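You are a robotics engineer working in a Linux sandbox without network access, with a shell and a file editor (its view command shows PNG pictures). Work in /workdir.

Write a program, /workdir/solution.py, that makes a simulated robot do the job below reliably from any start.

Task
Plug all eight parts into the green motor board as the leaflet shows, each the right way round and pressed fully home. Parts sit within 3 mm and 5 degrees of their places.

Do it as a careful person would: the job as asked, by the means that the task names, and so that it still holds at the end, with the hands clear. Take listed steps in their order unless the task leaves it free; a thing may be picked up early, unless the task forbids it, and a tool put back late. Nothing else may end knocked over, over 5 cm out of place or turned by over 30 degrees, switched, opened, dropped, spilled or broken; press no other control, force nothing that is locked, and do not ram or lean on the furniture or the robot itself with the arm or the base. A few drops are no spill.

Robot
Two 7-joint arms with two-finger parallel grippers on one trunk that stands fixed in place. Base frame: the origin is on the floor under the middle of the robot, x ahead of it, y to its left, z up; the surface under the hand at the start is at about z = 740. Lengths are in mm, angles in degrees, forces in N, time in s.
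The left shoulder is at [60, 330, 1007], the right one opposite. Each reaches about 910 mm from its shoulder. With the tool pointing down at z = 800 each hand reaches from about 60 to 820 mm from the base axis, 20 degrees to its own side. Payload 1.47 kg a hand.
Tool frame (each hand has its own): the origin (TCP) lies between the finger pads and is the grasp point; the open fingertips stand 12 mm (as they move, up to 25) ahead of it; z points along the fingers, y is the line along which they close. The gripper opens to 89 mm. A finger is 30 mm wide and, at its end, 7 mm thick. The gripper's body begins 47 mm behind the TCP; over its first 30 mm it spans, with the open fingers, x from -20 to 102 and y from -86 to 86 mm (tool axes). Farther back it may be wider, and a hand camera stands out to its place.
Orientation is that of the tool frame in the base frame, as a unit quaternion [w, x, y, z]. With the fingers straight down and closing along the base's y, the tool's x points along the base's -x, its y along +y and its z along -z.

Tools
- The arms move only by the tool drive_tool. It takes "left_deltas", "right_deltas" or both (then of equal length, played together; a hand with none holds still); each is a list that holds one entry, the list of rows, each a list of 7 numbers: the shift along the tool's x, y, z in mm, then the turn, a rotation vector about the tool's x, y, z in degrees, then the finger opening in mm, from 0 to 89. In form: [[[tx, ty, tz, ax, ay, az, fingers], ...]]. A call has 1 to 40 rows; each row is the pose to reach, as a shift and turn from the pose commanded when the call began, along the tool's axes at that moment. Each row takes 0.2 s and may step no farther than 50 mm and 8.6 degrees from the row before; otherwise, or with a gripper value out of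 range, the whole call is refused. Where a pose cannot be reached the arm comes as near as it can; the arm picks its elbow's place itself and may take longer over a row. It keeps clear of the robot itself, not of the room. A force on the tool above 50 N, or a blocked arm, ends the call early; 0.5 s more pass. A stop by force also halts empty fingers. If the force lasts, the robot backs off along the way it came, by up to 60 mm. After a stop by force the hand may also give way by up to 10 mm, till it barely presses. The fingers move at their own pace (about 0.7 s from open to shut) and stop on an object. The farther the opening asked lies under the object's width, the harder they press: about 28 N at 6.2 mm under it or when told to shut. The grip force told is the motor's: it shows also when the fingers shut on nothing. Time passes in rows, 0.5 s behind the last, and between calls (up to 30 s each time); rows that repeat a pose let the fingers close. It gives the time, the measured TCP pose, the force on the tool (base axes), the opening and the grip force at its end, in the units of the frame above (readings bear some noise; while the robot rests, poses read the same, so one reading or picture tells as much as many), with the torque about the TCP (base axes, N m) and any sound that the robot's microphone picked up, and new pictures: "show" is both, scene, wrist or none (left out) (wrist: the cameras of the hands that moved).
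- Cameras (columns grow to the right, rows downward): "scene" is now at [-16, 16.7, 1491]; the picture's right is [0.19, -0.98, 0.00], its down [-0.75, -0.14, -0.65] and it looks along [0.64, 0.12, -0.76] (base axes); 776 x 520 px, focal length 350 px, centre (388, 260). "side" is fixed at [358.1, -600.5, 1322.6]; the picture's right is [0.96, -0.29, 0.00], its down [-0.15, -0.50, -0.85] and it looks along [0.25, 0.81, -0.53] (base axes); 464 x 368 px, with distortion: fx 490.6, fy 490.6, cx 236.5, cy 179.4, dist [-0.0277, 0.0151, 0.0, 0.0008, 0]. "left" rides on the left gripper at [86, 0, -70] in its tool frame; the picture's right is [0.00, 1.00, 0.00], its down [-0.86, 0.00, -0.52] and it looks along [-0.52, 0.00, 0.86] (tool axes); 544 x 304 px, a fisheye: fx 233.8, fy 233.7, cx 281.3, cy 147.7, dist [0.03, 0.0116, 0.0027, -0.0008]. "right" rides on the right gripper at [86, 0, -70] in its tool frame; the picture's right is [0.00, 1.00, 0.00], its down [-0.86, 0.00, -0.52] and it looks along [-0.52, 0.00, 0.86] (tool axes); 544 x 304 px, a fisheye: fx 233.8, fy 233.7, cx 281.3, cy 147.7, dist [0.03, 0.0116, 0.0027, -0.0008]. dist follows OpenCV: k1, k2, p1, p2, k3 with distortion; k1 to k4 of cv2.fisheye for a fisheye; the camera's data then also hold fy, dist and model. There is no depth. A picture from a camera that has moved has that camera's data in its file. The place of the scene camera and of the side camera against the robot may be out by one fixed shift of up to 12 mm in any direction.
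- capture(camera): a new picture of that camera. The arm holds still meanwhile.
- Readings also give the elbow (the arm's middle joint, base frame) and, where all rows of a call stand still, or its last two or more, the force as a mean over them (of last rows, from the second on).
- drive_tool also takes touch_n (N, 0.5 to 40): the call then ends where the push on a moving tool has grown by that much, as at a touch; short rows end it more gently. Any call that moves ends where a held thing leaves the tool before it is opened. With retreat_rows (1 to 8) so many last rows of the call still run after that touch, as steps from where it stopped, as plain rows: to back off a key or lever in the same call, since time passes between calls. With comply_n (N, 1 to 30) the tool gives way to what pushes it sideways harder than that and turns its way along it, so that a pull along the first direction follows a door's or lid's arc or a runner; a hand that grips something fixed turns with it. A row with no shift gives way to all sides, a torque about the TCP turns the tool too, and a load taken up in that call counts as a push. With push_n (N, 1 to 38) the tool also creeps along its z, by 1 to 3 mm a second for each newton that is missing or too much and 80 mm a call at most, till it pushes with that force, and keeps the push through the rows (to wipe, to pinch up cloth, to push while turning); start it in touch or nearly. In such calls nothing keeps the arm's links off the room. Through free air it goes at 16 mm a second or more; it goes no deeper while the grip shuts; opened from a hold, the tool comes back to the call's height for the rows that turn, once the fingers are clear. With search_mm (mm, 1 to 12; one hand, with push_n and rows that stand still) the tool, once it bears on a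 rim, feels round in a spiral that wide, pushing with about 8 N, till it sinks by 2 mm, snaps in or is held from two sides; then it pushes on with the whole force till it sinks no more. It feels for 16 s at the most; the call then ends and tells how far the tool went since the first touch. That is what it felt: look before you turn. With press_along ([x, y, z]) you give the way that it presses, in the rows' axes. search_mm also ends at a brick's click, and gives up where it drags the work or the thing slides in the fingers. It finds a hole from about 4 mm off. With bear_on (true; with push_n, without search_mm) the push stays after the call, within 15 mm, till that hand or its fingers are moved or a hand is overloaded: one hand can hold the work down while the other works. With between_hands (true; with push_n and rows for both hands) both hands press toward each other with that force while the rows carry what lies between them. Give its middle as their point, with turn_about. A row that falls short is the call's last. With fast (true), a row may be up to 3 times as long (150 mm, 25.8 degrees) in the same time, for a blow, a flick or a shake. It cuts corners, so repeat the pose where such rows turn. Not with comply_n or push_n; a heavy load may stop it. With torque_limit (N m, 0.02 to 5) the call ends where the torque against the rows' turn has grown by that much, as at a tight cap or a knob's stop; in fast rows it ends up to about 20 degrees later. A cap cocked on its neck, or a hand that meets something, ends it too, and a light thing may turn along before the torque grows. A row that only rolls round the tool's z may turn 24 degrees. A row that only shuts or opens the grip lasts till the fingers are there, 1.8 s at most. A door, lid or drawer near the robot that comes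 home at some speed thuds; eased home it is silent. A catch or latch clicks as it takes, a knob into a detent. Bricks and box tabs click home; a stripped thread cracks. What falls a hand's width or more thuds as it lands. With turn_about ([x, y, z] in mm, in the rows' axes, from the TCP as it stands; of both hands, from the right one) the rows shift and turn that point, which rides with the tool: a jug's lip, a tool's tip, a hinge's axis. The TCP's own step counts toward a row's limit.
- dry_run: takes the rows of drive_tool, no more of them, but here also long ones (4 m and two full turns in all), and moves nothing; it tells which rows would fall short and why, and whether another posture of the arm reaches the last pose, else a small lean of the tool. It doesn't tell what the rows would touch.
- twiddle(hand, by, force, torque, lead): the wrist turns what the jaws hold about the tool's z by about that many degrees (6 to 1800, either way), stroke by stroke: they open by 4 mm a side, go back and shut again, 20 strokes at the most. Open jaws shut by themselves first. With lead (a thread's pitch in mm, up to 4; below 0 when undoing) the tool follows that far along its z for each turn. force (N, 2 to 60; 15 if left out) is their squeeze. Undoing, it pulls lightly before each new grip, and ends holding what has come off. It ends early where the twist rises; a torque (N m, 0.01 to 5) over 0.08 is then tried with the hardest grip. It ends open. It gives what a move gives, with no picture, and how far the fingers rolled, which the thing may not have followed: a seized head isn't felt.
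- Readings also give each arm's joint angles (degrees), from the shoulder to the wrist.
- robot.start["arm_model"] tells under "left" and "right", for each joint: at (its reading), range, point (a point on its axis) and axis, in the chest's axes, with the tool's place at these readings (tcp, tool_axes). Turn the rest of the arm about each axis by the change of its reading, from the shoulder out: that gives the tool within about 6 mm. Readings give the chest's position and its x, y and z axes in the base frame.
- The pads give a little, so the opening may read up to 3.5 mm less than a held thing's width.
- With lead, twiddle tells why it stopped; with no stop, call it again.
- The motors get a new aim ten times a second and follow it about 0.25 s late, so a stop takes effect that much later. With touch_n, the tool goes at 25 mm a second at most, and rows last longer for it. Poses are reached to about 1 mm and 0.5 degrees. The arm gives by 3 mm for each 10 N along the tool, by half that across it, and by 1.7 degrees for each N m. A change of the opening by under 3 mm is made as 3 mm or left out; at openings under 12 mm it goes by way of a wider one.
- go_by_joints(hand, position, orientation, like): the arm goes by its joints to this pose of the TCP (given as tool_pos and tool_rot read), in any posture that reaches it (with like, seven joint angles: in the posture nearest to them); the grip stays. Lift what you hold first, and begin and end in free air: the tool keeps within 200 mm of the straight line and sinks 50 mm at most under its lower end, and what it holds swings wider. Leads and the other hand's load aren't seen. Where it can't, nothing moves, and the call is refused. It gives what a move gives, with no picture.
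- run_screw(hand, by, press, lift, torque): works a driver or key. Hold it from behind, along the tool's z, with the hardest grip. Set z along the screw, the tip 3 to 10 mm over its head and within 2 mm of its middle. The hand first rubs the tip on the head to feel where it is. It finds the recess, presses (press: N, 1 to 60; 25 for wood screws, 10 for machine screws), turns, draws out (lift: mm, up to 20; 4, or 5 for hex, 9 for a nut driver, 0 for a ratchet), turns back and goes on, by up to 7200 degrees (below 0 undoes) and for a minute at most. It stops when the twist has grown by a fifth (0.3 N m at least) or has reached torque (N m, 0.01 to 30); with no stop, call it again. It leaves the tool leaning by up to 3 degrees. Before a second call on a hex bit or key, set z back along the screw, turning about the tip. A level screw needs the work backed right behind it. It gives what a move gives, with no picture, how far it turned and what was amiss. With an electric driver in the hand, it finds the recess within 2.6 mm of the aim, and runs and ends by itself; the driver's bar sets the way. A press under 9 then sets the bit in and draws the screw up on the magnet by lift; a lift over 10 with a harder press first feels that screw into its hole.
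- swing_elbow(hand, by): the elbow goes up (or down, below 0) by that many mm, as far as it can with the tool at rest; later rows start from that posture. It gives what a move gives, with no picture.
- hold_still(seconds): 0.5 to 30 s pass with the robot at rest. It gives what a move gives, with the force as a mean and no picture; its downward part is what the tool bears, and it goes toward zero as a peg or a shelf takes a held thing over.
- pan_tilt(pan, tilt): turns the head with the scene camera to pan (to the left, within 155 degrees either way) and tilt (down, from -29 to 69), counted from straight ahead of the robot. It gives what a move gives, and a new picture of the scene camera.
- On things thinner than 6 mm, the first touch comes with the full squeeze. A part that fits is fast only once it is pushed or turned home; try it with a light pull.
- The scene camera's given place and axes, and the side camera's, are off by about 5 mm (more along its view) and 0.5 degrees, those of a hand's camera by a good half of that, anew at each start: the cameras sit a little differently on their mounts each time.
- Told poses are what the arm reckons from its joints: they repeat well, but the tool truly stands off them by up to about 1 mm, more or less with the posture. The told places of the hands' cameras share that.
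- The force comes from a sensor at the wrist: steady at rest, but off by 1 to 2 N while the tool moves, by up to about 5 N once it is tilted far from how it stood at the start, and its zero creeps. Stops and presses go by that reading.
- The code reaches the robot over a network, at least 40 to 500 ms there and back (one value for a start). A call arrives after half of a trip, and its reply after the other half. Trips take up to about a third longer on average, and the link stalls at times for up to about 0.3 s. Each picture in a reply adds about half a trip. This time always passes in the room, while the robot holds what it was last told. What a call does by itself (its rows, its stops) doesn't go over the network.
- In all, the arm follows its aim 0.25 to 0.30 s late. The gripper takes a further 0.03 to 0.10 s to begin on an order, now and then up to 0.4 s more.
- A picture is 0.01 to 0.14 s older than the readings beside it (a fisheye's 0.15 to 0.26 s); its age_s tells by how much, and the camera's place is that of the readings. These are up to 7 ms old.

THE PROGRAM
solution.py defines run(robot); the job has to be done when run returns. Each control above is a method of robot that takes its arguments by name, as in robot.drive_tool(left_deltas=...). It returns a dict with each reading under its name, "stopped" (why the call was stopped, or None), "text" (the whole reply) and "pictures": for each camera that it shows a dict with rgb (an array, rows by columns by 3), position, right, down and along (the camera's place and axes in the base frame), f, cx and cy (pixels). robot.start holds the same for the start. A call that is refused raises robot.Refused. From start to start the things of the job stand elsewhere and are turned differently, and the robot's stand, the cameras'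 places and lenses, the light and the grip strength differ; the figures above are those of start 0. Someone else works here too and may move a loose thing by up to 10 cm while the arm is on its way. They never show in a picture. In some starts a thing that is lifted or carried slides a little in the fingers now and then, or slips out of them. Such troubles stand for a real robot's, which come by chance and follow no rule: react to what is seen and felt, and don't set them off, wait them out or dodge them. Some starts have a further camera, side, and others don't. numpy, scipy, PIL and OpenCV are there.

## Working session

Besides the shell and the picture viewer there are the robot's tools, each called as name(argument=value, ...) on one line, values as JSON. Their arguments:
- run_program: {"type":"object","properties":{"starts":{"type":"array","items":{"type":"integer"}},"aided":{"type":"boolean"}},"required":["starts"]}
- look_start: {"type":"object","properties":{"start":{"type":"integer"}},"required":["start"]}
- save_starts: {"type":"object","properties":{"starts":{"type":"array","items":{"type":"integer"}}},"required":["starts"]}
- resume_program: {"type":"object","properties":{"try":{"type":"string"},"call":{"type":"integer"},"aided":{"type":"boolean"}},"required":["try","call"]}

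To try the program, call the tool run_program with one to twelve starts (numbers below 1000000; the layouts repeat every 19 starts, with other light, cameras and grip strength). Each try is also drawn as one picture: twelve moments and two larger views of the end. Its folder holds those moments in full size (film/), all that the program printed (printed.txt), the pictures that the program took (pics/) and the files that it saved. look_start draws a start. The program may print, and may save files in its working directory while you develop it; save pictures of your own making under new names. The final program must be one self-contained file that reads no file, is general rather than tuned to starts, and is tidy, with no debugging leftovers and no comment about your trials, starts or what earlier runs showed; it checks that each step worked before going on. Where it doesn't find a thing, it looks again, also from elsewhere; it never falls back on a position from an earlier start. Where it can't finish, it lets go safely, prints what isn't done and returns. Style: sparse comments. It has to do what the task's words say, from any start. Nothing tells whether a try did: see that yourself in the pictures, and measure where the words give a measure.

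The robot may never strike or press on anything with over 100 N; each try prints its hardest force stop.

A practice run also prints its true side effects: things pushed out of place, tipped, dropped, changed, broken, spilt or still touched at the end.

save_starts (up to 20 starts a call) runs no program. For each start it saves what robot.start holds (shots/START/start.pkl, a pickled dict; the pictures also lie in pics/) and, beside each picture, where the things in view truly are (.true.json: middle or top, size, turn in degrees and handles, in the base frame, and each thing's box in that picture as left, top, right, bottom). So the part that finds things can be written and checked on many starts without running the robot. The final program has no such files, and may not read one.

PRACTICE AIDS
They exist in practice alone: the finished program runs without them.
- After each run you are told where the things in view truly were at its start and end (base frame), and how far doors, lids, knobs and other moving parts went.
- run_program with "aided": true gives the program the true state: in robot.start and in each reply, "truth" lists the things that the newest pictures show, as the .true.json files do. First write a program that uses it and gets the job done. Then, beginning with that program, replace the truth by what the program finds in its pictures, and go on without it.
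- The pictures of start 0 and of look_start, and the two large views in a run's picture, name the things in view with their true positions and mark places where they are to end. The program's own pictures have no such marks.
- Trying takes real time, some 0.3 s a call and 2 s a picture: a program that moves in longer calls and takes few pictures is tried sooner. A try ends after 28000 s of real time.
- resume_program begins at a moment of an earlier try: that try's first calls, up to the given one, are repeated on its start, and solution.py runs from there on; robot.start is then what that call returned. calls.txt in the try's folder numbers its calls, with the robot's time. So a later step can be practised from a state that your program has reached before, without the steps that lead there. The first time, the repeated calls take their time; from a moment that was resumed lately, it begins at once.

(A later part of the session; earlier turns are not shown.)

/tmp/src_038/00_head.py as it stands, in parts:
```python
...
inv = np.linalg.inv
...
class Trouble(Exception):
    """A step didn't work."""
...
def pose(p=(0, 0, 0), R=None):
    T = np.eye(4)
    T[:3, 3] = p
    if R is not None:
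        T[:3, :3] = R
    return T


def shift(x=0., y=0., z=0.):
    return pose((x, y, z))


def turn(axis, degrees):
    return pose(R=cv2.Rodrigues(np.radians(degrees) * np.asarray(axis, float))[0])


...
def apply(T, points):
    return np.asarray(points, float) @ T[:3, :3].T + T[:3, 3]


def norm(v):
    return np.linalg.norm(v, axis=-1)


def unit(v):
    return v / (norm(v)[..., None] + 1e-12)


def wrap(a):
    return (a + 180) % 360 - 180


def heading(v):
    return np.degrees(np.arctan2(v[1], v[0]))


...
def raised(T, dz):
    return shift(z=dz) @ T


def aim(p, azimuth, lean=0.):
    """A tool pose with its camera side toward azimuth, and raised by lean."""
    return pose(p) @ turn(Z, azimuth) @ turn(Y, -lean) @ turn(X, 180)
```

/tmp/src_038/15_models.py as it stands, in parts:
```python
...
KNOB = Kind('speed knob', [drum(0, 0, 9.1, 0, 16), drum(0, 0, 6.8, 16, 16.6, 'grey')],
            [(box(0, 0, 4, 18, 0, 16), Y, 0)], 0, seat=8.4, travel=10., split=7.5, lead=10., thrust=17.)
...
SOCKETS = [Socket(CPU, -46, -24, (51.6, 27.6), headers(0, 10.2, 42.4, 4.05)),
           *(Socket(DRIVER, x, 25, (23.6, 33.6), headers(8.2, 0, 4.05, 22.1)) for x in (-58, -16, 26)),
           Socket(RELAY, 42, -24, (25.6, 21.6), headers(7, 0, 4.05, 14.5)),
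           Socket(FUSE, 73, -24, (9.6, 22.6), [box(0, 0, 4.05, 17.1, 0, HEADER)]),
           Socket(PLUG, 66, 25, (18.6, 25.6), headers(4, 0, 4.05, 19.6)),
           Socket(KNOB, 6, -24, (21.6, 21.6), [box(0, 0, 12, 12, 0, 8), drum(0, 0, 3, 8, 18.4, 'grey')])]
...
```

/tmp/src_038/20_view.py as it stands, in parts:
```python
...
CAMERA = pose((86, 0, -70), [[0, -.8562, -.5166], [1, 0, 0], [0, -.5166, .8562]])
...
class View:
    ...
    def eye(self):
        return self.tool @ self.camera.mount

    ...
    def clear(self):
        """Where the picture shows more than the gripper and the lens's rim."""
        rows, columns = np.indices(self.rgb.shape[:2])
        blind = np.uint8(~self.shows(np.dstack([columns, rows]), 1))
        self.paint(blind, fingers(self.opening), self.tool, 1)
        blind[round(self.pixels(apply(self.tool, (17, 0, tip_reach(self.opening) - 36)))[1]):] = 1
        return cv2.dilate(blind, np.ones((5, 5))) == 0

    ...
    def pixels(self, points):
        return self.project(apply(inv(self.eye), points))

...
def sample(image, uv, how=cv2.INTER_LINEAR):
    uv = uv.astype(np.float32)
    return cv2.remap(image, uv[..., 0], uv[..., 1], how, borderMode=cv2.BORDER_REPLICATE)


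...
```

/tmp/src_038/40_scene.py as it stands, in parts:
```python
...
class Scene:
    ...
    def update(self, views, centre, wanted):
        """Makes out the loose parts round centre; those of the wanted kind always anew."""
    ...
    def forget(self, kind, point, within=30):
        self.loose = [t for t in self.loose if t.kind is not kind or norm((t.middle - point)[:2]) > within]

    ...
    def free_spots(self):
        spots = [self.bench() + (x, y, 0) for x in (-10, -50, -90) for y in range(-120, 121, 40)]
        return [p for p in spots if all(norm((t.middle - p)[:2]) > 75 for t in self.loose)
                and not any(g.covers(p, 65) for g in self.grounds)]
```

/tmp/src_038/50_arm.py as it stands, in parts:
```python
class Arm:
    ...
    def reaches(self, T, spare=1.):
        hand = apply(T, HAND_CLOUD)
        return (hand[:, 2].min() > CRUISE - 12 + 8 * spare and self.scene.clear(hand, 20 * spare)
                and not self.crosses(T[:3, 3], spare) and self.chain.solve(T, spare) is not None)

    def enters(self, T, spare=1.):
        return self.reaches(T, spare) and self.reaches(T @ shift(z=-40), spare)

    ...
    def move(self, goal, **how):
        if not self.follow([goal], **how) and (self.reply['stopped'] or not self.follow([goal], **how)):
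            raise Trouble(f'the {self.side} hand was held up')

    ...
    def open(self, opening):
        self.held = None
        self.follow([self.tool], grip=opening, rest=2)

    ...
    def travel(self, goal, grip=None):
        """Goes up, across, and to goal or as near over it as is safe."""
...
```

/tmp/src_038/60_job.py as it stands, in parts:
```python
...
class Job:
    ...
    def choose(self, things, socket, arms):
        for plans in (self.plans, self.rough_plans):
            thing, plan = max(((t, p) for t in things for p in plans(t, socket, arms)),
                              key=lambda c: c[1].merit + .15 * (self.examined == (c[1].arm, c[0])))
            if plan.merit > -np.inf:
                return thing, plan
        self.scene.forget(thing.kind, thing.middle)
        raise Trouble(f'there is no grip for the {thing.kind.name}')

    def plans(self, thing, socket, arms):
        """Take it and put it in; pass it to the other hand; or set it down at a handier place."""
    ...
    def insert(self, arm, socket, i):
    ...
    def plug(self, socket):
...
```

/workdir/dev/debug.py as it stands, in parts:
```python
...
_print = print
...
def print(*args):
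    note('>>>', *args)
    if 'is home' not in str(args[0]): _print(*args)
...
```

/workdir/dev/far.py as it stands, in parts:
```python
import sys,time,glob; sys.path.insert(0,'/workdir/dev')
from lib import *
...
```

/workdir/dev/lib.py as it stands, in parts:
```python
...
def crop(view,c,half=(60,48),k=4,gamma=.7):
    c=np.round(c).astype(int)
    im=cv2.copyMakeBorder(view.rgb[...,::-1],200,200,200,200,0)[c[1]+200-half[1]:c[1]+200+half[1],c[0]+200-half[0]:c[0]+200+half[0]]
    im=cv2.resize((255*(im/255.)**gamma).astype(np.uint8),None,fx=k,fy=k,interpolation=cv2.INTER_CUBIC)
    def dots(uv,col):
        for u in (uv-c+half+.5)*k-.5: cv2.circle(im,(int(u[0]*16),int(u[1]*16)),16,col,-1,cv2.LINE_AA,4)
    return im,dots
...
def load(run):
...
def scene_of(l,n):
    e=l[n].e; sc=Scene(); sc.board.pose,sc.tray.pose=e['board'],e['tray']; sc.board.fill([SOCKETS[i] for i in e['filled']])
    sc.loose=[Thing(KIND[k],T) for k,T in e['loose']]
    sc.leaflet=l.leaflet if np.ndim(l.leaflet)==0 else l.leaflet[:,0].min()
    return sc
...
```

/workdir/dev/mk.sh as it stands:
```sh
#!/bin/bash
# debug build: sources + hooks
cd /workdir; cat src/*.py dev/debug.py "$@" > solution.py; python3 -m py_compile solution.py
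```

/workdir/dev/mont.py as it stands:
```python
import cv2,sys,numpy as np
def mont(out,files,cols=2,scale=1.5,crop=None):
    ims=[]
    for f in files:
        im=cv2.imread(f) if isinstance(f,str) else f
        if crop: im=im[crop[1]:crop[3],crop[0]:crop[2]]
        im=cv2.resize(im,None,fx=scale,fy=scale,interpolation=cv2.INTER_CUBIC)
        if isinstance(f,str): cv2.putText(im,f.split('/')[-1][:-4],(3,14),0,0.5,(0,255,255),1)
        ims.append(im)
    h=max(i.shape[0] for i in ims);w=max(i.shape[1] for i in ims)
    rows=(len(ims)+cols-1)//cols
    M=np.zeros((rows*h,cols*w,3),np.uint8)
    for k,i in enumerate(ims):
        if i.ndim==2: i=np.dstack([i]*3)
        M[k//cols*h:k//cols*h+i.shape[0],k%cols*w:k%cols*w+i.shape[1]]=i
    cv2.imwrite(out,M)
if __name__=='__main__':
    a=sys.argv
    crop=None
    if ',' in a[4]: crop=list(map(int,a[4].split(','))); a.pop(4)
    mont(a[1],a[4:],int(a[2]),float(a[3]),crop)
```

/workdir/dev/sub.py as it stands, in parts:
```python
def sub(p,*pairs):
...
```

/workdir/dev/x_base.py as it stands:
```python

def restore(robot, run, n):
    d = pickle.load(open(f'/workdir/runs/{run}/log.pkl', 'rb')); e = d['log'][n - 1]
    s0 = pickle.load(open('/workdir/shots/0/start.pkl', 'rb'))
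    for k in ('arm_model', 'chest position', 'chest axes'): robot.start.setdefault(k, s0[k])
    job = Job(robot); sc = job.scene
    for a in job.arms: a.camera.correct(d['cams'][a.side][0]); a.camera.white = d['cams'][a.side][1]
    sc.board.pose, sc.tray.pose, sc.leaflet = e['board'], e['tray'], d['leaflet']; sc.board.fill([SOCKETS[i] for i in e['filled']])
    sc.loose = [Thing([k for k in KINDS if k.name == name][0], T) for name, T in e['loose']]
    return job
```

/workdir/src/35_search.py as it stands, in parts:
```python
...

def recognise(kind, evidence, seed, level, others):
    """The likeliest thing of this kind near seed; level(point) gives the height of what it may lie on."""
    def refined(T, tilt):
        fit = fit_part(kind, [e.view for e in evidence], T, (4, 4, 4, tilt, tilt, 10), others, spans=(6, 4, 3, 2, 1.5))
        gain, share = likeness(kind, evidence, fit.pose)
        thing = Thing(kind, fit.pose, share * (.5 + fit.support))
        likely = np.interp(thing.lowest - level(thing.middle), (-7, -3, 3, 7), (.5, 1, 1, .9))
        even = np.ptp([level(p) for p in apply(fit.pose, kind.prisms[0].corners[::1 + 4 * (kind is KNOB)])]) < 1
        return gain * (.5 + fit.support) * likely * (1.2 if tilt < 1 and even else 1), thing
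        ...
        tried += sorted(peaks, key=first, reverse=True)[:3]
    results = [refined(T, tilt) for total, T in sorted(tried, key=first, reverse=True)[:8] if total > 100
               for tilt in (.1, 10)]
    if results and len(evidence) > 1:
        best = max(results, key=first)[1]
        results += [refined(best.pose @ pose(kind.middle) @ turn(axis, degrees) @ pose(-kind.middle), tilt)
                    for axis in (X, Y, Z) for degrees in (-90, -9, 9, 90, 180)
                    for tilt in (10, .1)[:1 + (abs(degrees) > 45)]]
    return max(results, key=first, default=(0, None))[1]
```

```bash
cd /workdir; export OMP_NUM_THREADS=1 OPENBLAS_NUM_THREADS=1; cat > dev/t3.py <<'E'
from lib import *
l=load('039_start107'); ims=[]
for ns in ((7,8,9),(10,11,12),(31,32,33),(34,35,36)):
    vs=[l[n] for n in ns]; sc=scene_of(l,ns[-1]); sc.loose=[]
    t=[t for t in vs[-1].truth if 'knob' in t['name']][0]
    sc.update(vs,np.array(t['centre']),KNOB); th=sc.loose[0]; T=th.pose
    print(t['yaw'],th.middle,th.pose[:3,2],th.trust)
    for view,k in itertools.product(vs,(1,-1)):
        end=T@shift(z=8+8*k); facing=k*unit(apply(inv(end),view.eye[:3,3]))[2]
        if facing>0:
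            light=sample(view.soft,view.pixels(apply(end,[(0,0,-8*k),(3,0,0),(-3,0,0),(0,3,0),(0,-3,0)]))[None])[0].mean(1)
            print('   ',k,round(facing,2),light.round(),round(light[1:].mean()/light[0],2))
E
python3 dev/t3.py; python3 dev/slips.py runs/0[23]* 2>/dev/null | cut -c1-110; cat /tmp/reg_new.txt
```

```text
-24.0 [437.94  22.33 748.14] [0.42 0.91 0.  ] 0.9886062575537495
    1 0.66 [42. 65. 70. 65. 71.] 1.61
    1 0.32 [46. 89. 78. 87. 91.] 1.89
-24.0 [437.27  21.94 748.93] [-0.41 -0.91 -0.  ] 1.113965922777027
    1 0.0 [39. 48. 42. 52. 52.] 1.25
    -1 0.12 [45. 38. 56. 68. 61.] 1.23
    -1 0.26 [37. 54. 72. 67. 85.] 1.9
-68.0 [518.71 209.17 747.48] [-0.93 -0.37 -0.01] 1.2456180202822291
    -1 0.34 [32. 23. 13. 23. 18.] 0.61
    -1 0.08 [50. 46. 50. 53. 50.] 1.0
    1 0.14 [42. 57. 51. 68. 73.] 1.47
-68.0 [518.53 209.13 749.53] [-0.92 -0.38 -0.  ] 1.23825392482631
    -1 0.3 [45. 15. 16. 22. 25.] 0.43
    -1 0.11 [38. 32. 36. 36. 38.] 0.94
    1 0.05 [21. 29. 55. 26. 71.] 2.15
020_start1 228 left relay w 17.60 at [612.  70. 845.] tilt 1 found [607.6  68.  752.1] 5 | 228 l {'pace': 35} 
020_start1 266 left relay w 21.60 at [433. 132. 900.] tilt 81 found None None | 266 l {'pace': 35} want [-58.6
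021_start10 416 left terminal plug w 14.80 at [741. 128. 832.] tilt 17 found [744.2 161.4 753.1] 34 | 416 l {'
021_start5 84 right motor driver w 12.90 at [ 454. -133.  835.] tilt 1 found [ 368.  -128.1  750.6] 86 |  84 r
021_start5 125 right motor driver w 29.90 at [ 424. -145.  883.] tilt 73 found [ 312.3 -243.2  750.6] 149 | 12
021_start5 158 left motor driver w 19.90 at [419. 140. 884.] tilt 70 found [566.4 139.2 748.9] 148 | 158 l {'p
021_start6 40 left processor module w 23.80 at [573. 223. 809.] tilt 0 found None None |  40 l {'rest': 1, 'sh
021_start6 272 right fuse w 18.40 at [585.  13. 826.] tilt 2 found [579.5  30.  761.4] 18 | 272 r {'pace': 12}
021_start6 320 left fuse w 4.80 at [462.  36. 832.] tilt 10 found [498.6 123.6 742.7] 95 | 320 l {'pace': 35} 
022_start1 249 left relay w 17.60 at [608.  74. 848.] tilt 1 found [632.4  22.5 748.1] 57 | 249 l {'pace': 35}
022_start1 294 left relay w 21.60 at [500. 103. 858.] tilt 27 found [538.3  43.9 750. ] 70 | 294 l {'pace': 35
022_start1 341 left relay w 17.60 at [481.  71. 863.] tilt 32 found [477.8 139.3 748.1] 69 | 341 l {'pace': 35
022_start1 473 right terminal plug w 21.80 at [ 400. -210.  829.] tilt 0 found [ 502.2 -225.6  745.8] 103 | 47
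022_start1 520 left terminal plug w 21.80 at [438.  51. 899.] tilt 38 found [481.6  59.2 753. ] 45 | 520 l {'p
022_start35 198 left relay w 21.60 at [662. 137. 821.] tilt 0 found [611.7  64.8 748.2] 88 | 198 l {'pace': 10
026_start29 231 left motor driver w 12.90 at [604. 159. 835.] tilt 1 found [528.   -5.5 750.7] 181 | 231 l {'p
026_start29 427 left relay w 21.60 at [682.  76. 848.] tilt 9 found [526.2 155.8 749.9] 175 | 427 l {'pace': 3
026_start30 224 left motor driver w 12.90 at [560.  39. 833.] tilt 1 found [444.5   2.5 749. ] 122 | 224 l {'p
026_start55 218 left motor driver w 12.90 at [570. 232. 829.] tilt 1 found [576.1 200.  769.6] 32 | 218 l {'pa
028_start57 417 right fuse w 18.40 at [ 405. -127.  892.] tilt 41 found [ 551.8 -104.4  761.6] 149 | 417 r {'p
028_start65 238 left motor driver w 12.90 at [637. 102. 836.] tilt 8 found [578.8 139.4 749.8] 69 | 238 l {'pa
028_start65 264 right motor driver w 29.90 at [ 401. -212.  836.] tilt 1 found None None | 264 r {'pace': 35} 
033_start65 38 left processor module w 23.80 at [548. 243. 828.] tilt 0 found [538.3 245.  775.8] 10 |  38 l {
033_start77 470 left terminal plug w 21.80 at [521. 164. 851.] tilt 28 found [474.3 199.4 746. ] 59 | 470 l {'
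033_start87 204 right motor driver w 12.90 at [ 752. -136.  836.] tilt 10 found [752.3 -75.4 764.8] 61 | 204 r
033_start87 323 right motor driver w 29.90 at [ 529. -144.  881.] tilt 30 found [534.9 -26.4 747.7] 117 | 323 
033_start87 361 right motor driver w 29.90 at [ 533. -120.  836.] tilt 1 found [ 584.9 -170.9  749. ] 73 | 361
033_start87 408 left motor driver w 12.90 at [503. -15. 881.] tilt 61 found [ 514.  -154.5  749.4] 140 | 408 l
033_start87 693 right fuse w 18.40 at [622.  60. 826.] tilt 1 found [567.   16.4 741.9] 70 | 693 r {'pace': 35
034_start78 240 left motor driver w 12.90 at [597. 113. 840.] tilt 10 found [710.3 194.6 747.8] 140 | 240 l {'
034_start82 164 left motor driver w 12.90 at [597. 114. 831.] tilt 1 found [565.3  78.5 752.6] 48 | 164 l {'pa
034_start85 37 left processor module w 23.80 at [554. -35. 830.] tilt 1 found [549.7 -47.3 763.6] 13 |  37 l {
034_start94 299 right motor driver w 12.90 at [753. -33. 841.] tilt 10 found [724.9 -52.8 760.4] 34 | 299 r {'
036_start105 276 left motor driver w 12.90 at [635. 166. 837.] tilt 0 found [565.3  67.5 748. ] 120 | 276 l {'
036_start106 388 right relay w 21.60 at [638. -94. 833.] tilt 0 found [651.9 -96.4 762.3] 14 | 388 r {'pace': 
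036_start107 385 right relay w 17.60 at [450. -22. 875.] tilt 65 found [485.4  42.  748.8] 74 | 385 r {'pace':
036_start111 312 left relay w 21.60 at [608. -17. 846.] tilt 1 found [599.5  41.  752.8] 59 | 312 l {'pace': 1
033_start69 64 right fuse 8.5 ['OFF fuse [-0.4  2.4 -1. ] tilt 86 +3 trust 0.75 r6']
```

```bash
cd /workdir; export OMP_NUM_THREADS=1 OPENBLAS_NUM_THREADS=1; cat dev/sub.py; cat > /tmp/p.py <<'E'
import sys; sys.path.insert(0,'/workdir/dev')
from sub import sub
sub('35_search.py',
("def recognise(kind", '''def capped(views, T):
    """A lying knob's pose, or that pose end for end: its cap looks brighter than its side, and its foot doesn't."""
    vote = 0
    for view, k in itertools.product(views, (1, -1)):
        end = T @ shift(z=8 + 8 * k)
        side, *face = sample(view.soft, view.pixels(apply(end, [[-8 * k * Z, 3 * X, -3 * X, 3 * Y, -3 * Y]])))[0]
        facing = k * unit(apply(inv(end), view.eye[:3, 3]))[2]
        vote += k * max(facing, 0) * (np.mean(face) / (side.mean() + 1) - 1.2)
    return T if vote > 0 else T @ shift(z=16) @ turn(X, 180)


def recognise(kind'''),
("    return max(results, key=first, default=(0, None))[1]\n", '''    thing = max(results, key=first, default=(0, None))[1]
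    if thing and kind is KNOB and abs(thing.pose[2, 2]) < .5:
        thing.pose = capped([e.view for e in evidence], thing.pose)
    return thing
'''))
sub('60_job.py',
(("        for plans in (self.plans, self.rough_plans):", "        raise Trouble(f'there is no grip"),
'''        for plans in (self.plans, self.rough_plans):
            ways = [(t, p) for t in things for p in plans(t, socket, arms)
                    if p.merit > -np.inf and p.arm.enters(p.tool, .5)]
            if ways:
                return max(ways, key=lambda c: c[1].merit + .15 * (self.examined == (c[1].arm, c[0])))
        self.scene.forget(socket.kind, things[0].middle)
        raise Trouble(f'there is no grip'''))
E
python3 /tmp/p.py; grep -n -A12 "def choose" src/60_job.py
```

```text
def sub(p,*pairs):
    p='/workdir/src/'+p; s=open(p).read()
    for a,b in pairs:
        if isinstance(a,tuple):
            i=s.index(a[0]); j=s.index(a[1],i) if a[1] else len(s); s=s[:i]+b+s[j:]
        else:
            assert a in s,(p,a); s=s.replace(a,b)
    open(p,'w').write(s)
154:    def choose(self, things, socket, arms):
155-        for plans in (self.plans, self.rough_plans):
156-            ways = [(t, p) for t in things for p in plans(t, socket, arms)
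157-                    if p.merit > -np.inf and p.arm.enters(p.tool, .5)]
158-            if ways:
159-                return max(ways, key=lambda c: c[1].merit + .15 * (self.examined == (c[1].arm, c[0])))
160-        self.scene.forget(socket.kind, things[0].middle)
161-        raise Trouble(f'there is no grip        raise Trouble(f'there is no grip for the {thing.kind.name}')
162-
163-    def plans(self, thing, socket, arms):
164-        """Take it and put it in; pass it to the other hand; or set it down at a handier place."""
165-        G, relief, plans = grips(thing.kind), self.scene.around(thing), []
166-        seats = {arm: self.seats(arm, socket, thing)[0] for arm in self.arms}
```

```bash
cd /workdir; export OMP_NUM_THREADS=1 OPENBLAS_NUM_THREADS=1; python3 - <<'E'
import sys; sys.path.insert(0,'/workdir/dev')
from sub import sub
sub('60_job.py',("raise Trouble(f'there is no grip        raise Trouble(f'there is no grip for the {thing.kind.name}')","raise Trouble(f'there is no grip for the {socket.kind.name}')"))
E
python3 dev/t3.py | grep -v "^  "
cat > dev/x_knob.py <<'E'

_insert = Job.insert
_modes = [(55, 50), (55, 60), (45, 55), (50, 70), (55, 52)]
def _ins(self, arm, socket, i):
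    if not _modes: return _insert(self, arm, socket, i)
    lean, high = _modes.pop(0)
    ways = [(spot, az) for spot, az in itertools.product(self.scene.free_spots(), range(0, 360, 20))
            if arm.reaches(aim(spot + (0, 0, high), az, lean), .7) and arm.reaches(aim(spot + (0, 0, high + 40), az, lean), .7)]
    if not ways: return _ins(self, arm, socket, i)
    spot, az = ways[(7 * len(_modes)) % len(ways)]
    T = aim(spot + (0, 0, high), az, lean)
    _print('test:', lean, spot, az)
    arm.travel(T); arm.move(T, pace=10); arm.open(50); arm.move(raised(arm.tool, 60))
    self.scene.hint = spot; self.tried.clear()
Job.insert = _ins
def _work(self):
    job = restore(self.robot, '036_start107', 129)
    self.__dict__.update(job.__dict__)
    _print(self.plug(SOCKETS[7]))
Job.work = _work
E
dev/mk.sh dev/x_base.py dev/x_knob.py; cat /tmp/reg_new.txt
```

```text
-24.0 [437.94  22.33 748.14] [0.42 0.91 0.  ] 0.9886062575537495
-24.0 [437.41  22.25 748.93] [0.41 0.91 0.  ] 1.113965922777027
-68.0 [518.71 209.17 747.48] [-0.93 -0.37 -0.01] 1.2456180202822291
-68.0 [518.53 209.13 749.53] [-0.92 -0.38 -0.  ] 1.23825392482631
033_start69 64 right fuse 8.5 ['OFF fuse [-0.4  2.4 -1. ] tilt 86 +3 trust 0.75 r6']
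```

resume_program(try="036_start107", call=653, aided=true)

```text
start 107: the program ran to its end; ended at 2060 s after 312 calls; force stops 0; side effects: none; picture: runs/040_start107/film.png
truly, at the start (base frame, mm): motor board middle [636.0, 172.0, 759.0], turned 100.0 degrees; processor module middle [544.0, -42.0, 762.0], turned -87.0 degrees; motor driver middle [650.0, -37.0, 763.0], turned -176.0 degrees; motor driver middle [652.0, -78.0, 763.0], turned -87.0 degrees; motor driver middle [655.0, -133.0, 763.0], turned -87.0 degrees; relay middle [596.0, -26.0, 767.0], turned -87.0 degrees; fuse middle [604.0, -108.0, 754.0], turned -49.0 degrees; terminal plug middle [602.0, -136.0, 762.0], turned -87.0 degrees; speed knob middle [554.0, -111.0, 760.0], turned 174.0 degrees; module board middle [594.0, -82.0, 749.0], turned -87.0 degrees
truly, at the end (base frame, mm): motor board middle [636.0, 172.0, 759.0], turned 100.0 degrees; processor module middle [668.0, 130.0, 770.0], turned 100.0 degrees; motor driver middle [621.0, 110.0, 771.0], turned 100.0 degrees; motor driver middle [614.0, 152.0, 771.0], turned 100.0 degrees; motor driver middle [607.0, 193.0, 771.0], turned 100.0 degrees; relay middle [653.0, 217.0, 775.0], turned 100.0 degrees; fuse middle [647.0, 248.0, 770.0], turned 99.0 degrees; terminal plug middle [600.0, 233.0, 771.0], turned -80.0 degrees; speed knob middle [659.0, 182.0, 775.0], turned -13.0 degrees
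test: 55 [459.5 128.2 740. ] 200
test: 55 [459.5 128.2 740. ] 60
test: 45 [459.5  88.2 740. ] 280
test: 50 [459.5  88.2 740. ] 140
test: 55 [459.5  88.2 740. ] 0
Trying again: the left hand was held up.
seat speed knob False 18
True
All eight parts are home.
filled 8 calls 312 pics 85 cpu 107
```

```bash
cd /workdir; grep -v "  bear" runs/040_start107/notes.txt | cut -c1-200; cat /tmp/reg_new.txt
```

```text
 10   4 examine left speed knob None
 16   7 examine left speed knob ([531.1 -33.6 760.8] 0.06 0.57)
 16   7 plans ((1.77 left _ins) (0.88 left set_down) (0.26 right _ins) (0.88 right set_down))
 18   8 pick [ 0.1  0.2 -0.5  0.  -0.   1.4] 0.89 0.28
 22   8 grasp 18.00 17.70 None [-0.4 -0.7 -0.1  0.1  0.3  0.1]
 23   9     true-in-hand [ 0.2 -0.1 -0.5] tilt 0 0
 23   9 hold [ 0.1 -0.2] 0.74 84 free [ 0.1 -0.2  0.   2.5  3.1  0. ] 0.79 17.70
 24   9 lift [-0.3  0.3 -0.3]
 35  12 examine left speed knob ([432.8 119.4 748.2] 0.07 1.18)
 35  12 plans ((1.77 left _ins) (0.88 left set_down) (0.33 right _ins) (0.88 right set_down))
 41  15 examine left speed knob ([432.8 119.3 748.3] 0.04 1.09)
 41  15 plans ((1.77 left _ins) (0.88 left set_down))
 43  16 pick [-0.2 -0.2 -0.4  0.1  0.2  2. ] 0.92 0.90
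 47  16 grasp 18.00 17.70 None [-0.2  0.   0.  -0.  -0.1  0.4]
 48  17     true-in-hand [ 0.1 -0.9 -1. ] tilt 0 0
 48  17 hold [-0.3  0. ] 0.80 99 free [-0.3  0.1  0.  -3.7 10.3  0. ] 0.73 17.70
 49  17 lift [ 0.2  0.2 -0.3]
 60  20 examine left speed knob ([475.4 176.8 748.7] 90.05 1.24)
 60  20 plans ((-inf left _ins) (-0.20 left set_down) (-0.03 left pass_over) (-inf right _ins) (-0.20 right set_down) (0.84 right pass_over))
 61  20 jump left [370. 470. 940.] [-50. -26.  23. 144.  12.  60. -34.]
 68  23 examine right speed knob ([474.9 177.2 749.1] 90.15 1.22)
 68  23 plans ((-inf right _ins) (-0.20 right set_down) (0.84 right pass_over))
 70  24 pick [ 0.2 -0.2  0.1  0.   0.2  0. ] 0.90 0.97
 73  24 grasp 18.00 17.70 None [ 0.2  0.  -0.3 -0.2 -0.1 -0.2]
 74  25     true-in-hand [0.1 0.3 0.1] tilt 89 90
 74  25 hold [0.2 0.1] 0.62 49 free [ 0.3  0.2  0.   2.2 -1.9  0. ] 0.66 17.70
 75  25 lift [-0.1 -0.3 -0.3]
 81  26     true-in-hand [ 0.3 -0.3 -0.1] tilt 45 45
 81  26 hold [ 0.  -0.2] 0.77 65 free [-0.1 -0.1  0.   1.7 -0.5 -0. ] 0.80 17.70
 87  29 pass [-0.6 -0.5 -0.2 -0.1  7.1 -2.6] 0.49 159
 90  29 grasp 18.00 18.10 None [-0.1 -0.2  0.1  0.  -0.  -0.2]
 95  29 jump right [ 370. -470.  940.] [-47. -25.  21. 144.  10.  60. -33.]
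 97  30     true-in-hand [-0.4 -0.4  0.3] tilt 45 53
 97  30 hold [-0.3 -0.4] 0.49 58 free [-0.1 -0.5  0.  -1.6  1.7  0. ] 0.51 18.10
107  33 examine left speed knob ([473.9  46.5 749.2] 0.01 0.55)
107  33 plans ((1.77 left _ins) (0.88 left set_down) (0.33 right _ins) (0.88 right set_down))
113  36 examine left speed knob ([474.1  46.5 749. ] 0.10 0.66)
113  36 plans ((1.77 left _ins) (0.88 left set_down))
115  37 pick [ 0.  -0.1 -0.5  0.1  0.1  0.9] 0.89 0.87
118  37 grasp 18.00 17.70 None [ 0.3 -0.   0.2 -0.1 -0.3  0.1]
119  38     true-in-hand [-0.4 -0.4 -0.3] tilt 0 0
119  38 hold [-0.2  0. ] 0.78 97 free [-0.3 -0.1  0.   1.   1.4  0. ] 0.77 17.70
120  38 lift [ 0.1  0.  -0.1]
132  41 examine left speed knob None
140  45 examine left speed knob ([415.1 150.1 748.7] 90.15 1.14)
140  45 plans ((-inf left _ins) (-0.20 left set_down) (-0.03 left pass_over) (-inf right _ins) (-0.20 right set_down) (0.95 right pass_over))
141  45 jump left [370. 470. 940.] [ -2. -25. -20. 144.  -9.  60. -16.]
148  48 examine right speed knob ([414.7 150.6 748.7] 90.14 1.23)
148  48 plans ((-inf right _ins) (-0.20 right set_down) (0.85 right pass_over))
150  49 pick [-0.1  0.3  0.2 -0.3 -0.1  2. ] 0.96 0.93
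154  49 grasp 18.00 17.70 None [-0.1  0.1  0.6 -0.2 -0.1  0.2]
155  50     true-in-hand [-0.9  0.3 -0.2] tilt 89 90
155  50 hold [-0.1  0.2] 0.59 46 free [-0.2  0.3  0.  -1.3 -1.1  0. ] 0.61 17.70
156  50 lift [ 0.2 -0.2 -0.1]
163  51     true-in-hand [-0.2  0.  -0.9] tilt 44 45
163  51 hold [ 0.4 -0.1] 0.75 60 free [-0.4 -0.2  0.   0.5 -1.  -0. ] 0.70 17.70
169  54 pass [ 0.7 -0.6  0.2 -0.8  7.8  1.3] 0.48 160
173  54 grasp 18.00 18.10 None [ 0.4  0.1  0.4  0.4  0.1 -0.2]
178  54 jump right [ 370. -470.  940.] [-140.   44.  125.  142.  -37.   71.    7.]
180  55     true-in-hand [ 0.5 -0.4 -0.2] tilt 44 52
180  55 hold [ 0.1 -0.5] 0.50 58 free [ 0.6 -0.6  0.   4.8  1.9  0. ] 0.49 18.10
192  57 >>> Trying again: the left hand was held up.
195  57 jump left [370. 470. 940.] [ -91.   56.  105.  122.  126.  -83. -146.]
205  61 examine left speed knob None
206  61 jump left [370. 470. 940.] [-58. -27.  31. 144.  16.  62. -38.]
216  65 examine left speed knob None
225  69 examine left speed knob ([495.5 127.4 748.3] 90.03 1.24)
225  69 plans ((-inf left _ins) (-0.20 left set_down) (-0.03 left pass_over) (-inf right _ins) (-0.20 right set_down) (0.87 right pass_over))
226  69 jump left [370. 470. 940.] [-62. -29.  34. 144.  18.  62. -40.]
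233  72 examine right speed knob ([494.7 127.8 749.2] 89.88 1.01)
233  72 plans ((-inf right _ins) (-0.20 right set_down) (0.87 right pass_over))
235  73 pick [ 1.3  0.6  0.5  0.1 -0.1  0.1] 0.69 0.85
238  73 grasp 18.00 18.10 None [ 0.3 -0.   0.4 -0.1 -0.1 -0.4]
239  74     true-in-hand [-1.2 -0.1  0.8] tilt 89 90
239  74 hold [-0.7 -0.1] 0.59 73 free [-0.6 -0.1  0.  -1.2 -4.4 -0. ] 0.64 18.10
240  74 lift [ 0.2  0.1 -0.2]
246  75     true-in-hand [-1.3  0.4  0.7] tilt 44 45
246  75 hold [-0.  0.] 0.72 89 free [ 0.1  0.1  0.  -1.4 -4.5 -0. ] 0.73 18.10
252  78 pass [-0.4  0.7  1.   0.3  1.7 -1.7] 0.55 184
256  78 grasp 18.00 18.10 None [-0.2  0.4  0.  -0.2  0.   0.2]
261  78 jump right [ 370. -470.  940.] [-154.   34.  135.  143.  -26.   65.   -2.]
263  79     true-in-hand [0.9 0.2 0.2] tilt 44 44
263  79 hold [0.3 0.2] 0.50 62 free [ 0.4  0.5  0.  -4.2  9.7  0. ] 0.39 18.10
265  80     true-in-hand [-0.4  0.3  0.2] tilt 1 0
265  80 hold [-0.3 -0. ] 0.50 62 free [ 0.5  0.1  0.  -2.9 10.7 -0. ] 0.52 18.10
267  81     true-in-hand [-0.4 -0.1  0.8] tilt 1 0
267  81 hold [-0.1 -0.1] 0.56 70 free [ 0.4 -0.1  0.  -0.6 10.1  0. ] 0.56 18.10
269  81 touch [0.  0.  0.8]
275  81 seat speed knob False 18
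278  82     true-in-hand [-0.5 -0.4  0.6] tilt 1 0
278  82 hold [ 0.1 -0. ] 0.56 69 free [ 0.5 -0.   0.  -1.  11.4 -0. ] 0.48 18.10
278  82 foot [ 0.   0.3 -7.9]
288  82 SOUND heard: snap
296  82 press speed knob True 1.44 -0.16 47
310  85 misfit speed knob [-0.1  0.1  1.   0.  -0.2 -4.5] 0.87
311  85 jump left [370. 470. 940.] [ -2. -26. -21. 145. -10.  60. -15.]
312  85 >>> All eight parts are home.
033_start69 64 right fuse 8.5 ['OFF fuse [-0.4  2.4 -1. ] tilt 86 +3 trust 0.75 r6']
```

```bash
cd /workdir; for i in $(seq 55); do pgrep -f dev/reg.py >/dev/null || break; sleep 10; done; cat /tmp/reg_new.txt; ps aux | grep reg.py | head -3
```

```text
033_start69 64 right fuse 8.5 ['OFF fuse [-0.4  2.4 -1. ] tilt 86 +3 trust 0.75 r6']
agent     7035  0.0  0.0   4320  2676 ?        S    10:18   0:00 grep reg.py
```

```bash
cd /workdir; export OMP_NUM_THREADS=1 OPENBLAS_NUM_THREADS=1; cat > dev/t4.py <<'E'
from lib import *
rows=collections.defaultdict(list)
for run in ('034_start79','034_start80','034_start81','034_start83'):
    l=load(run)
    for n in range(1,l.n+1):
        e=l.log[n-1]
        if e['held'] and e['held'][0] in ('relay','terminal plug') and len(rows[e['held'][0],run])<2:
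            v=l[n]; k=KIND[e['held'][0]]; T=v.tool@e['held'][1]
            t=[t for t in v.truth if t['name']==k.name]
            im=crop(v,v.pixels(apply(T,k.middle)),(40,40),3)[0]
            if t: cv2.putText(im,'%d'%wrap(heading(v.eye[:3,3]-apply(T,k.middle))-t[0]['yaw']),(3,15),0,.5,(0,255,255))
            if not rows[k.name,run]: rows[k.name,run].append(im); rows[k.name,run].append(None)
    for name in ('relay','terminal plug'):
        ims=[]
        for n in range(1,l.n+1):
            e=l.log[n-1]; v=None
            t=[t for t in e['truth'] or [] if t['name']==name]
            if t and not e['held'] and norm((e['tool']@CAMERA)[:3,3]-t[0]['centre'])<150:
                v=l[n]; c=np.array(t[0]['centre']); uv=v.pixels(c)
                if norm(uv-(281,148))<50:
                    im=crop(v,uv,(40,40),3)[0]; cv2.putText(im,'%d'%wrap(heading(v.eye[:3,3]-c)-t[0]['yaw']),(3,15),0,.5,(0,255,255)); ims.append(im)
        rows[name,run]=(rows[name,run][:1]+ims+[np.zeros((240,240,3),np.uint8)]*7)[:7]
cv2.imwrite('v/a.png',np.vstack([np.hstack(rows[k]) for k in sorted(rows) if k[1][-2:] in ('79','80','81')]))
E
python3 dev/t4.py
```

```text
(no output)
```

View /workdir/v/a.png

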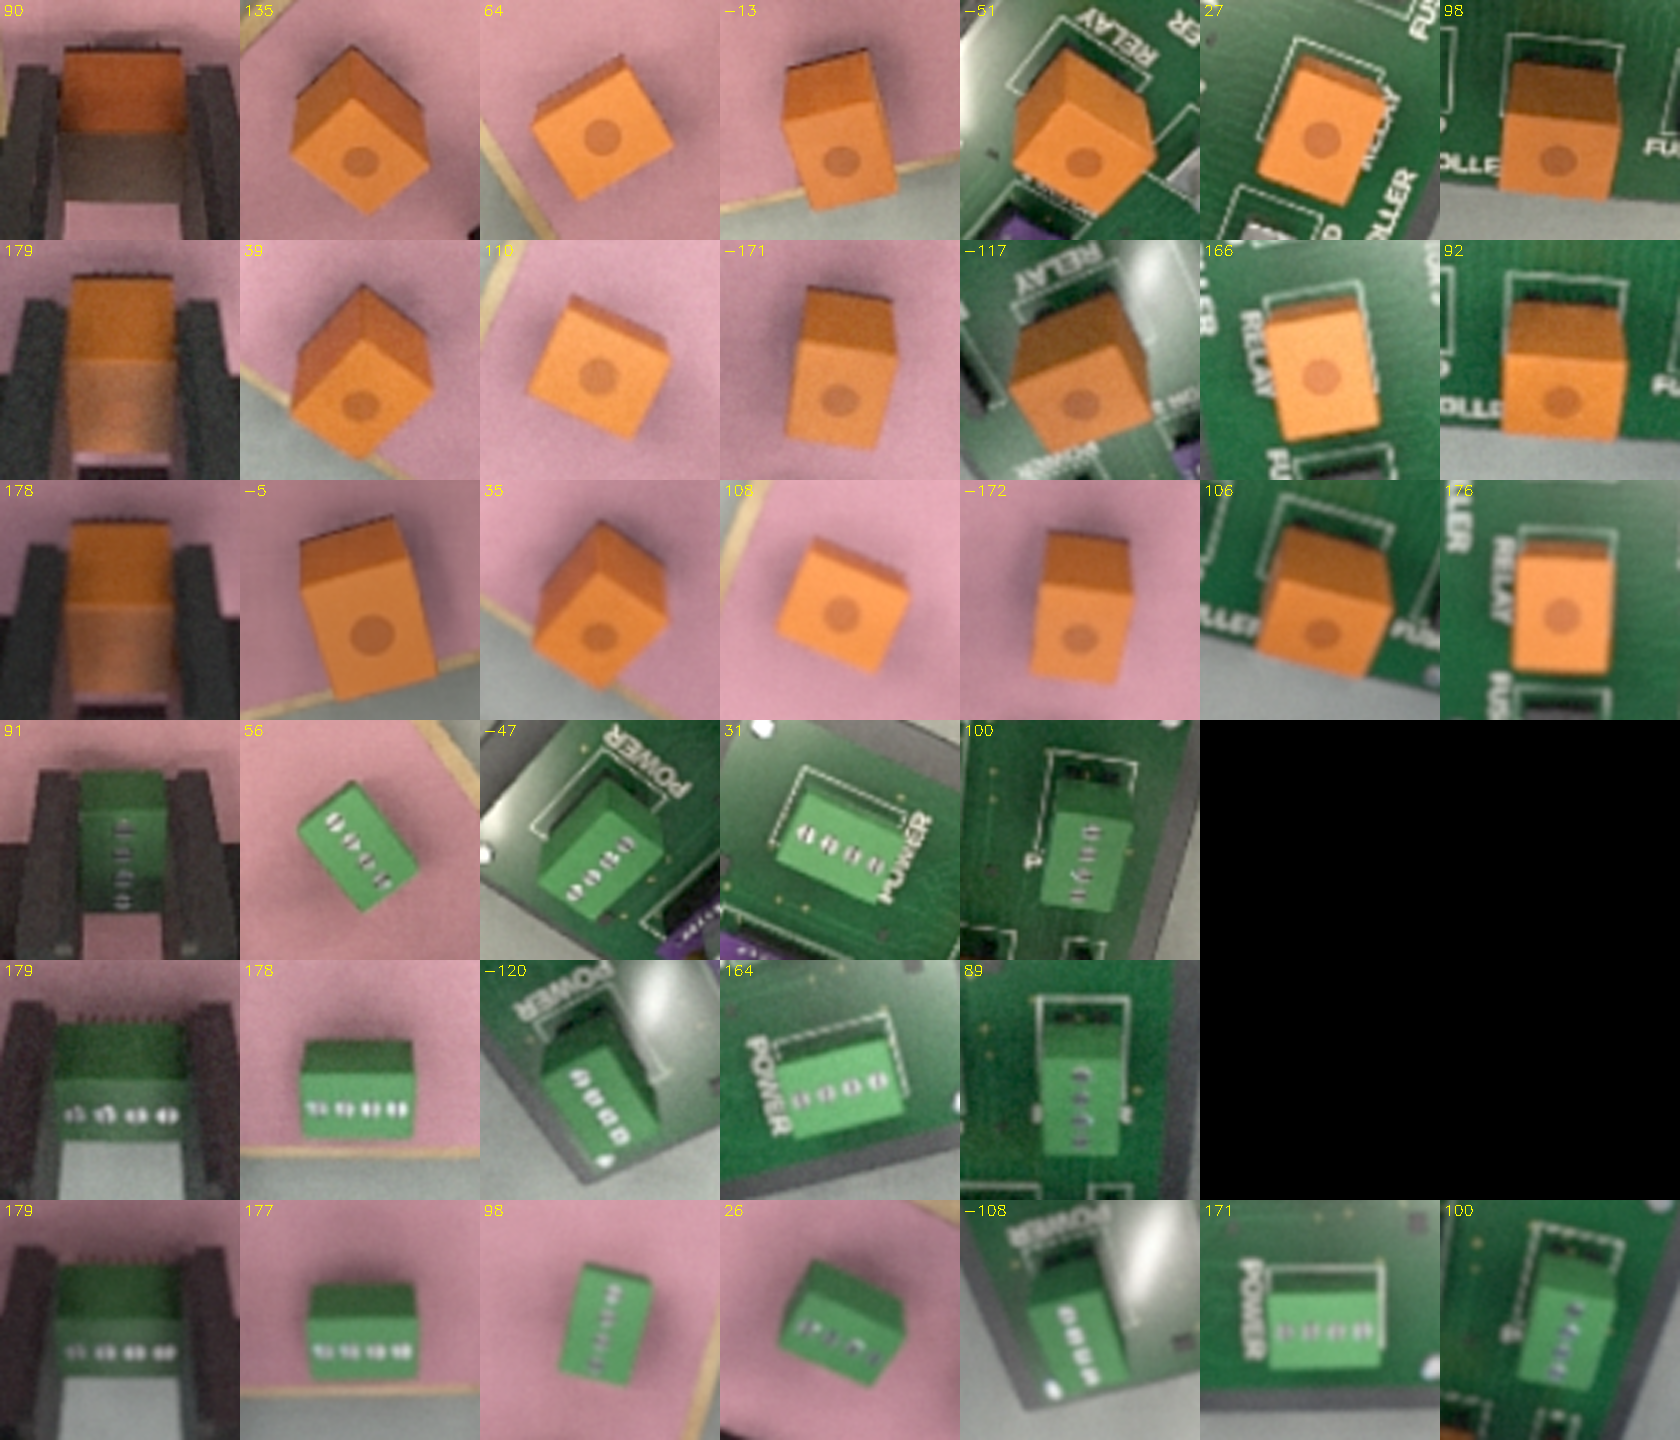

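```bash
cd /workdir; for i in $(seq 50); do pgrep -f dev/reg.py >/dev/null || break; sleep 10; done; cat /tmp/reg_new.txt; pkill -f dev/reg.py; dev/mk.sh
```

```text
033_start69 64 right fuse 8.5 ['OFF fuse [-0.4  2.4 -1. ] tilt 86 +3 trust 0.75 r6']
```

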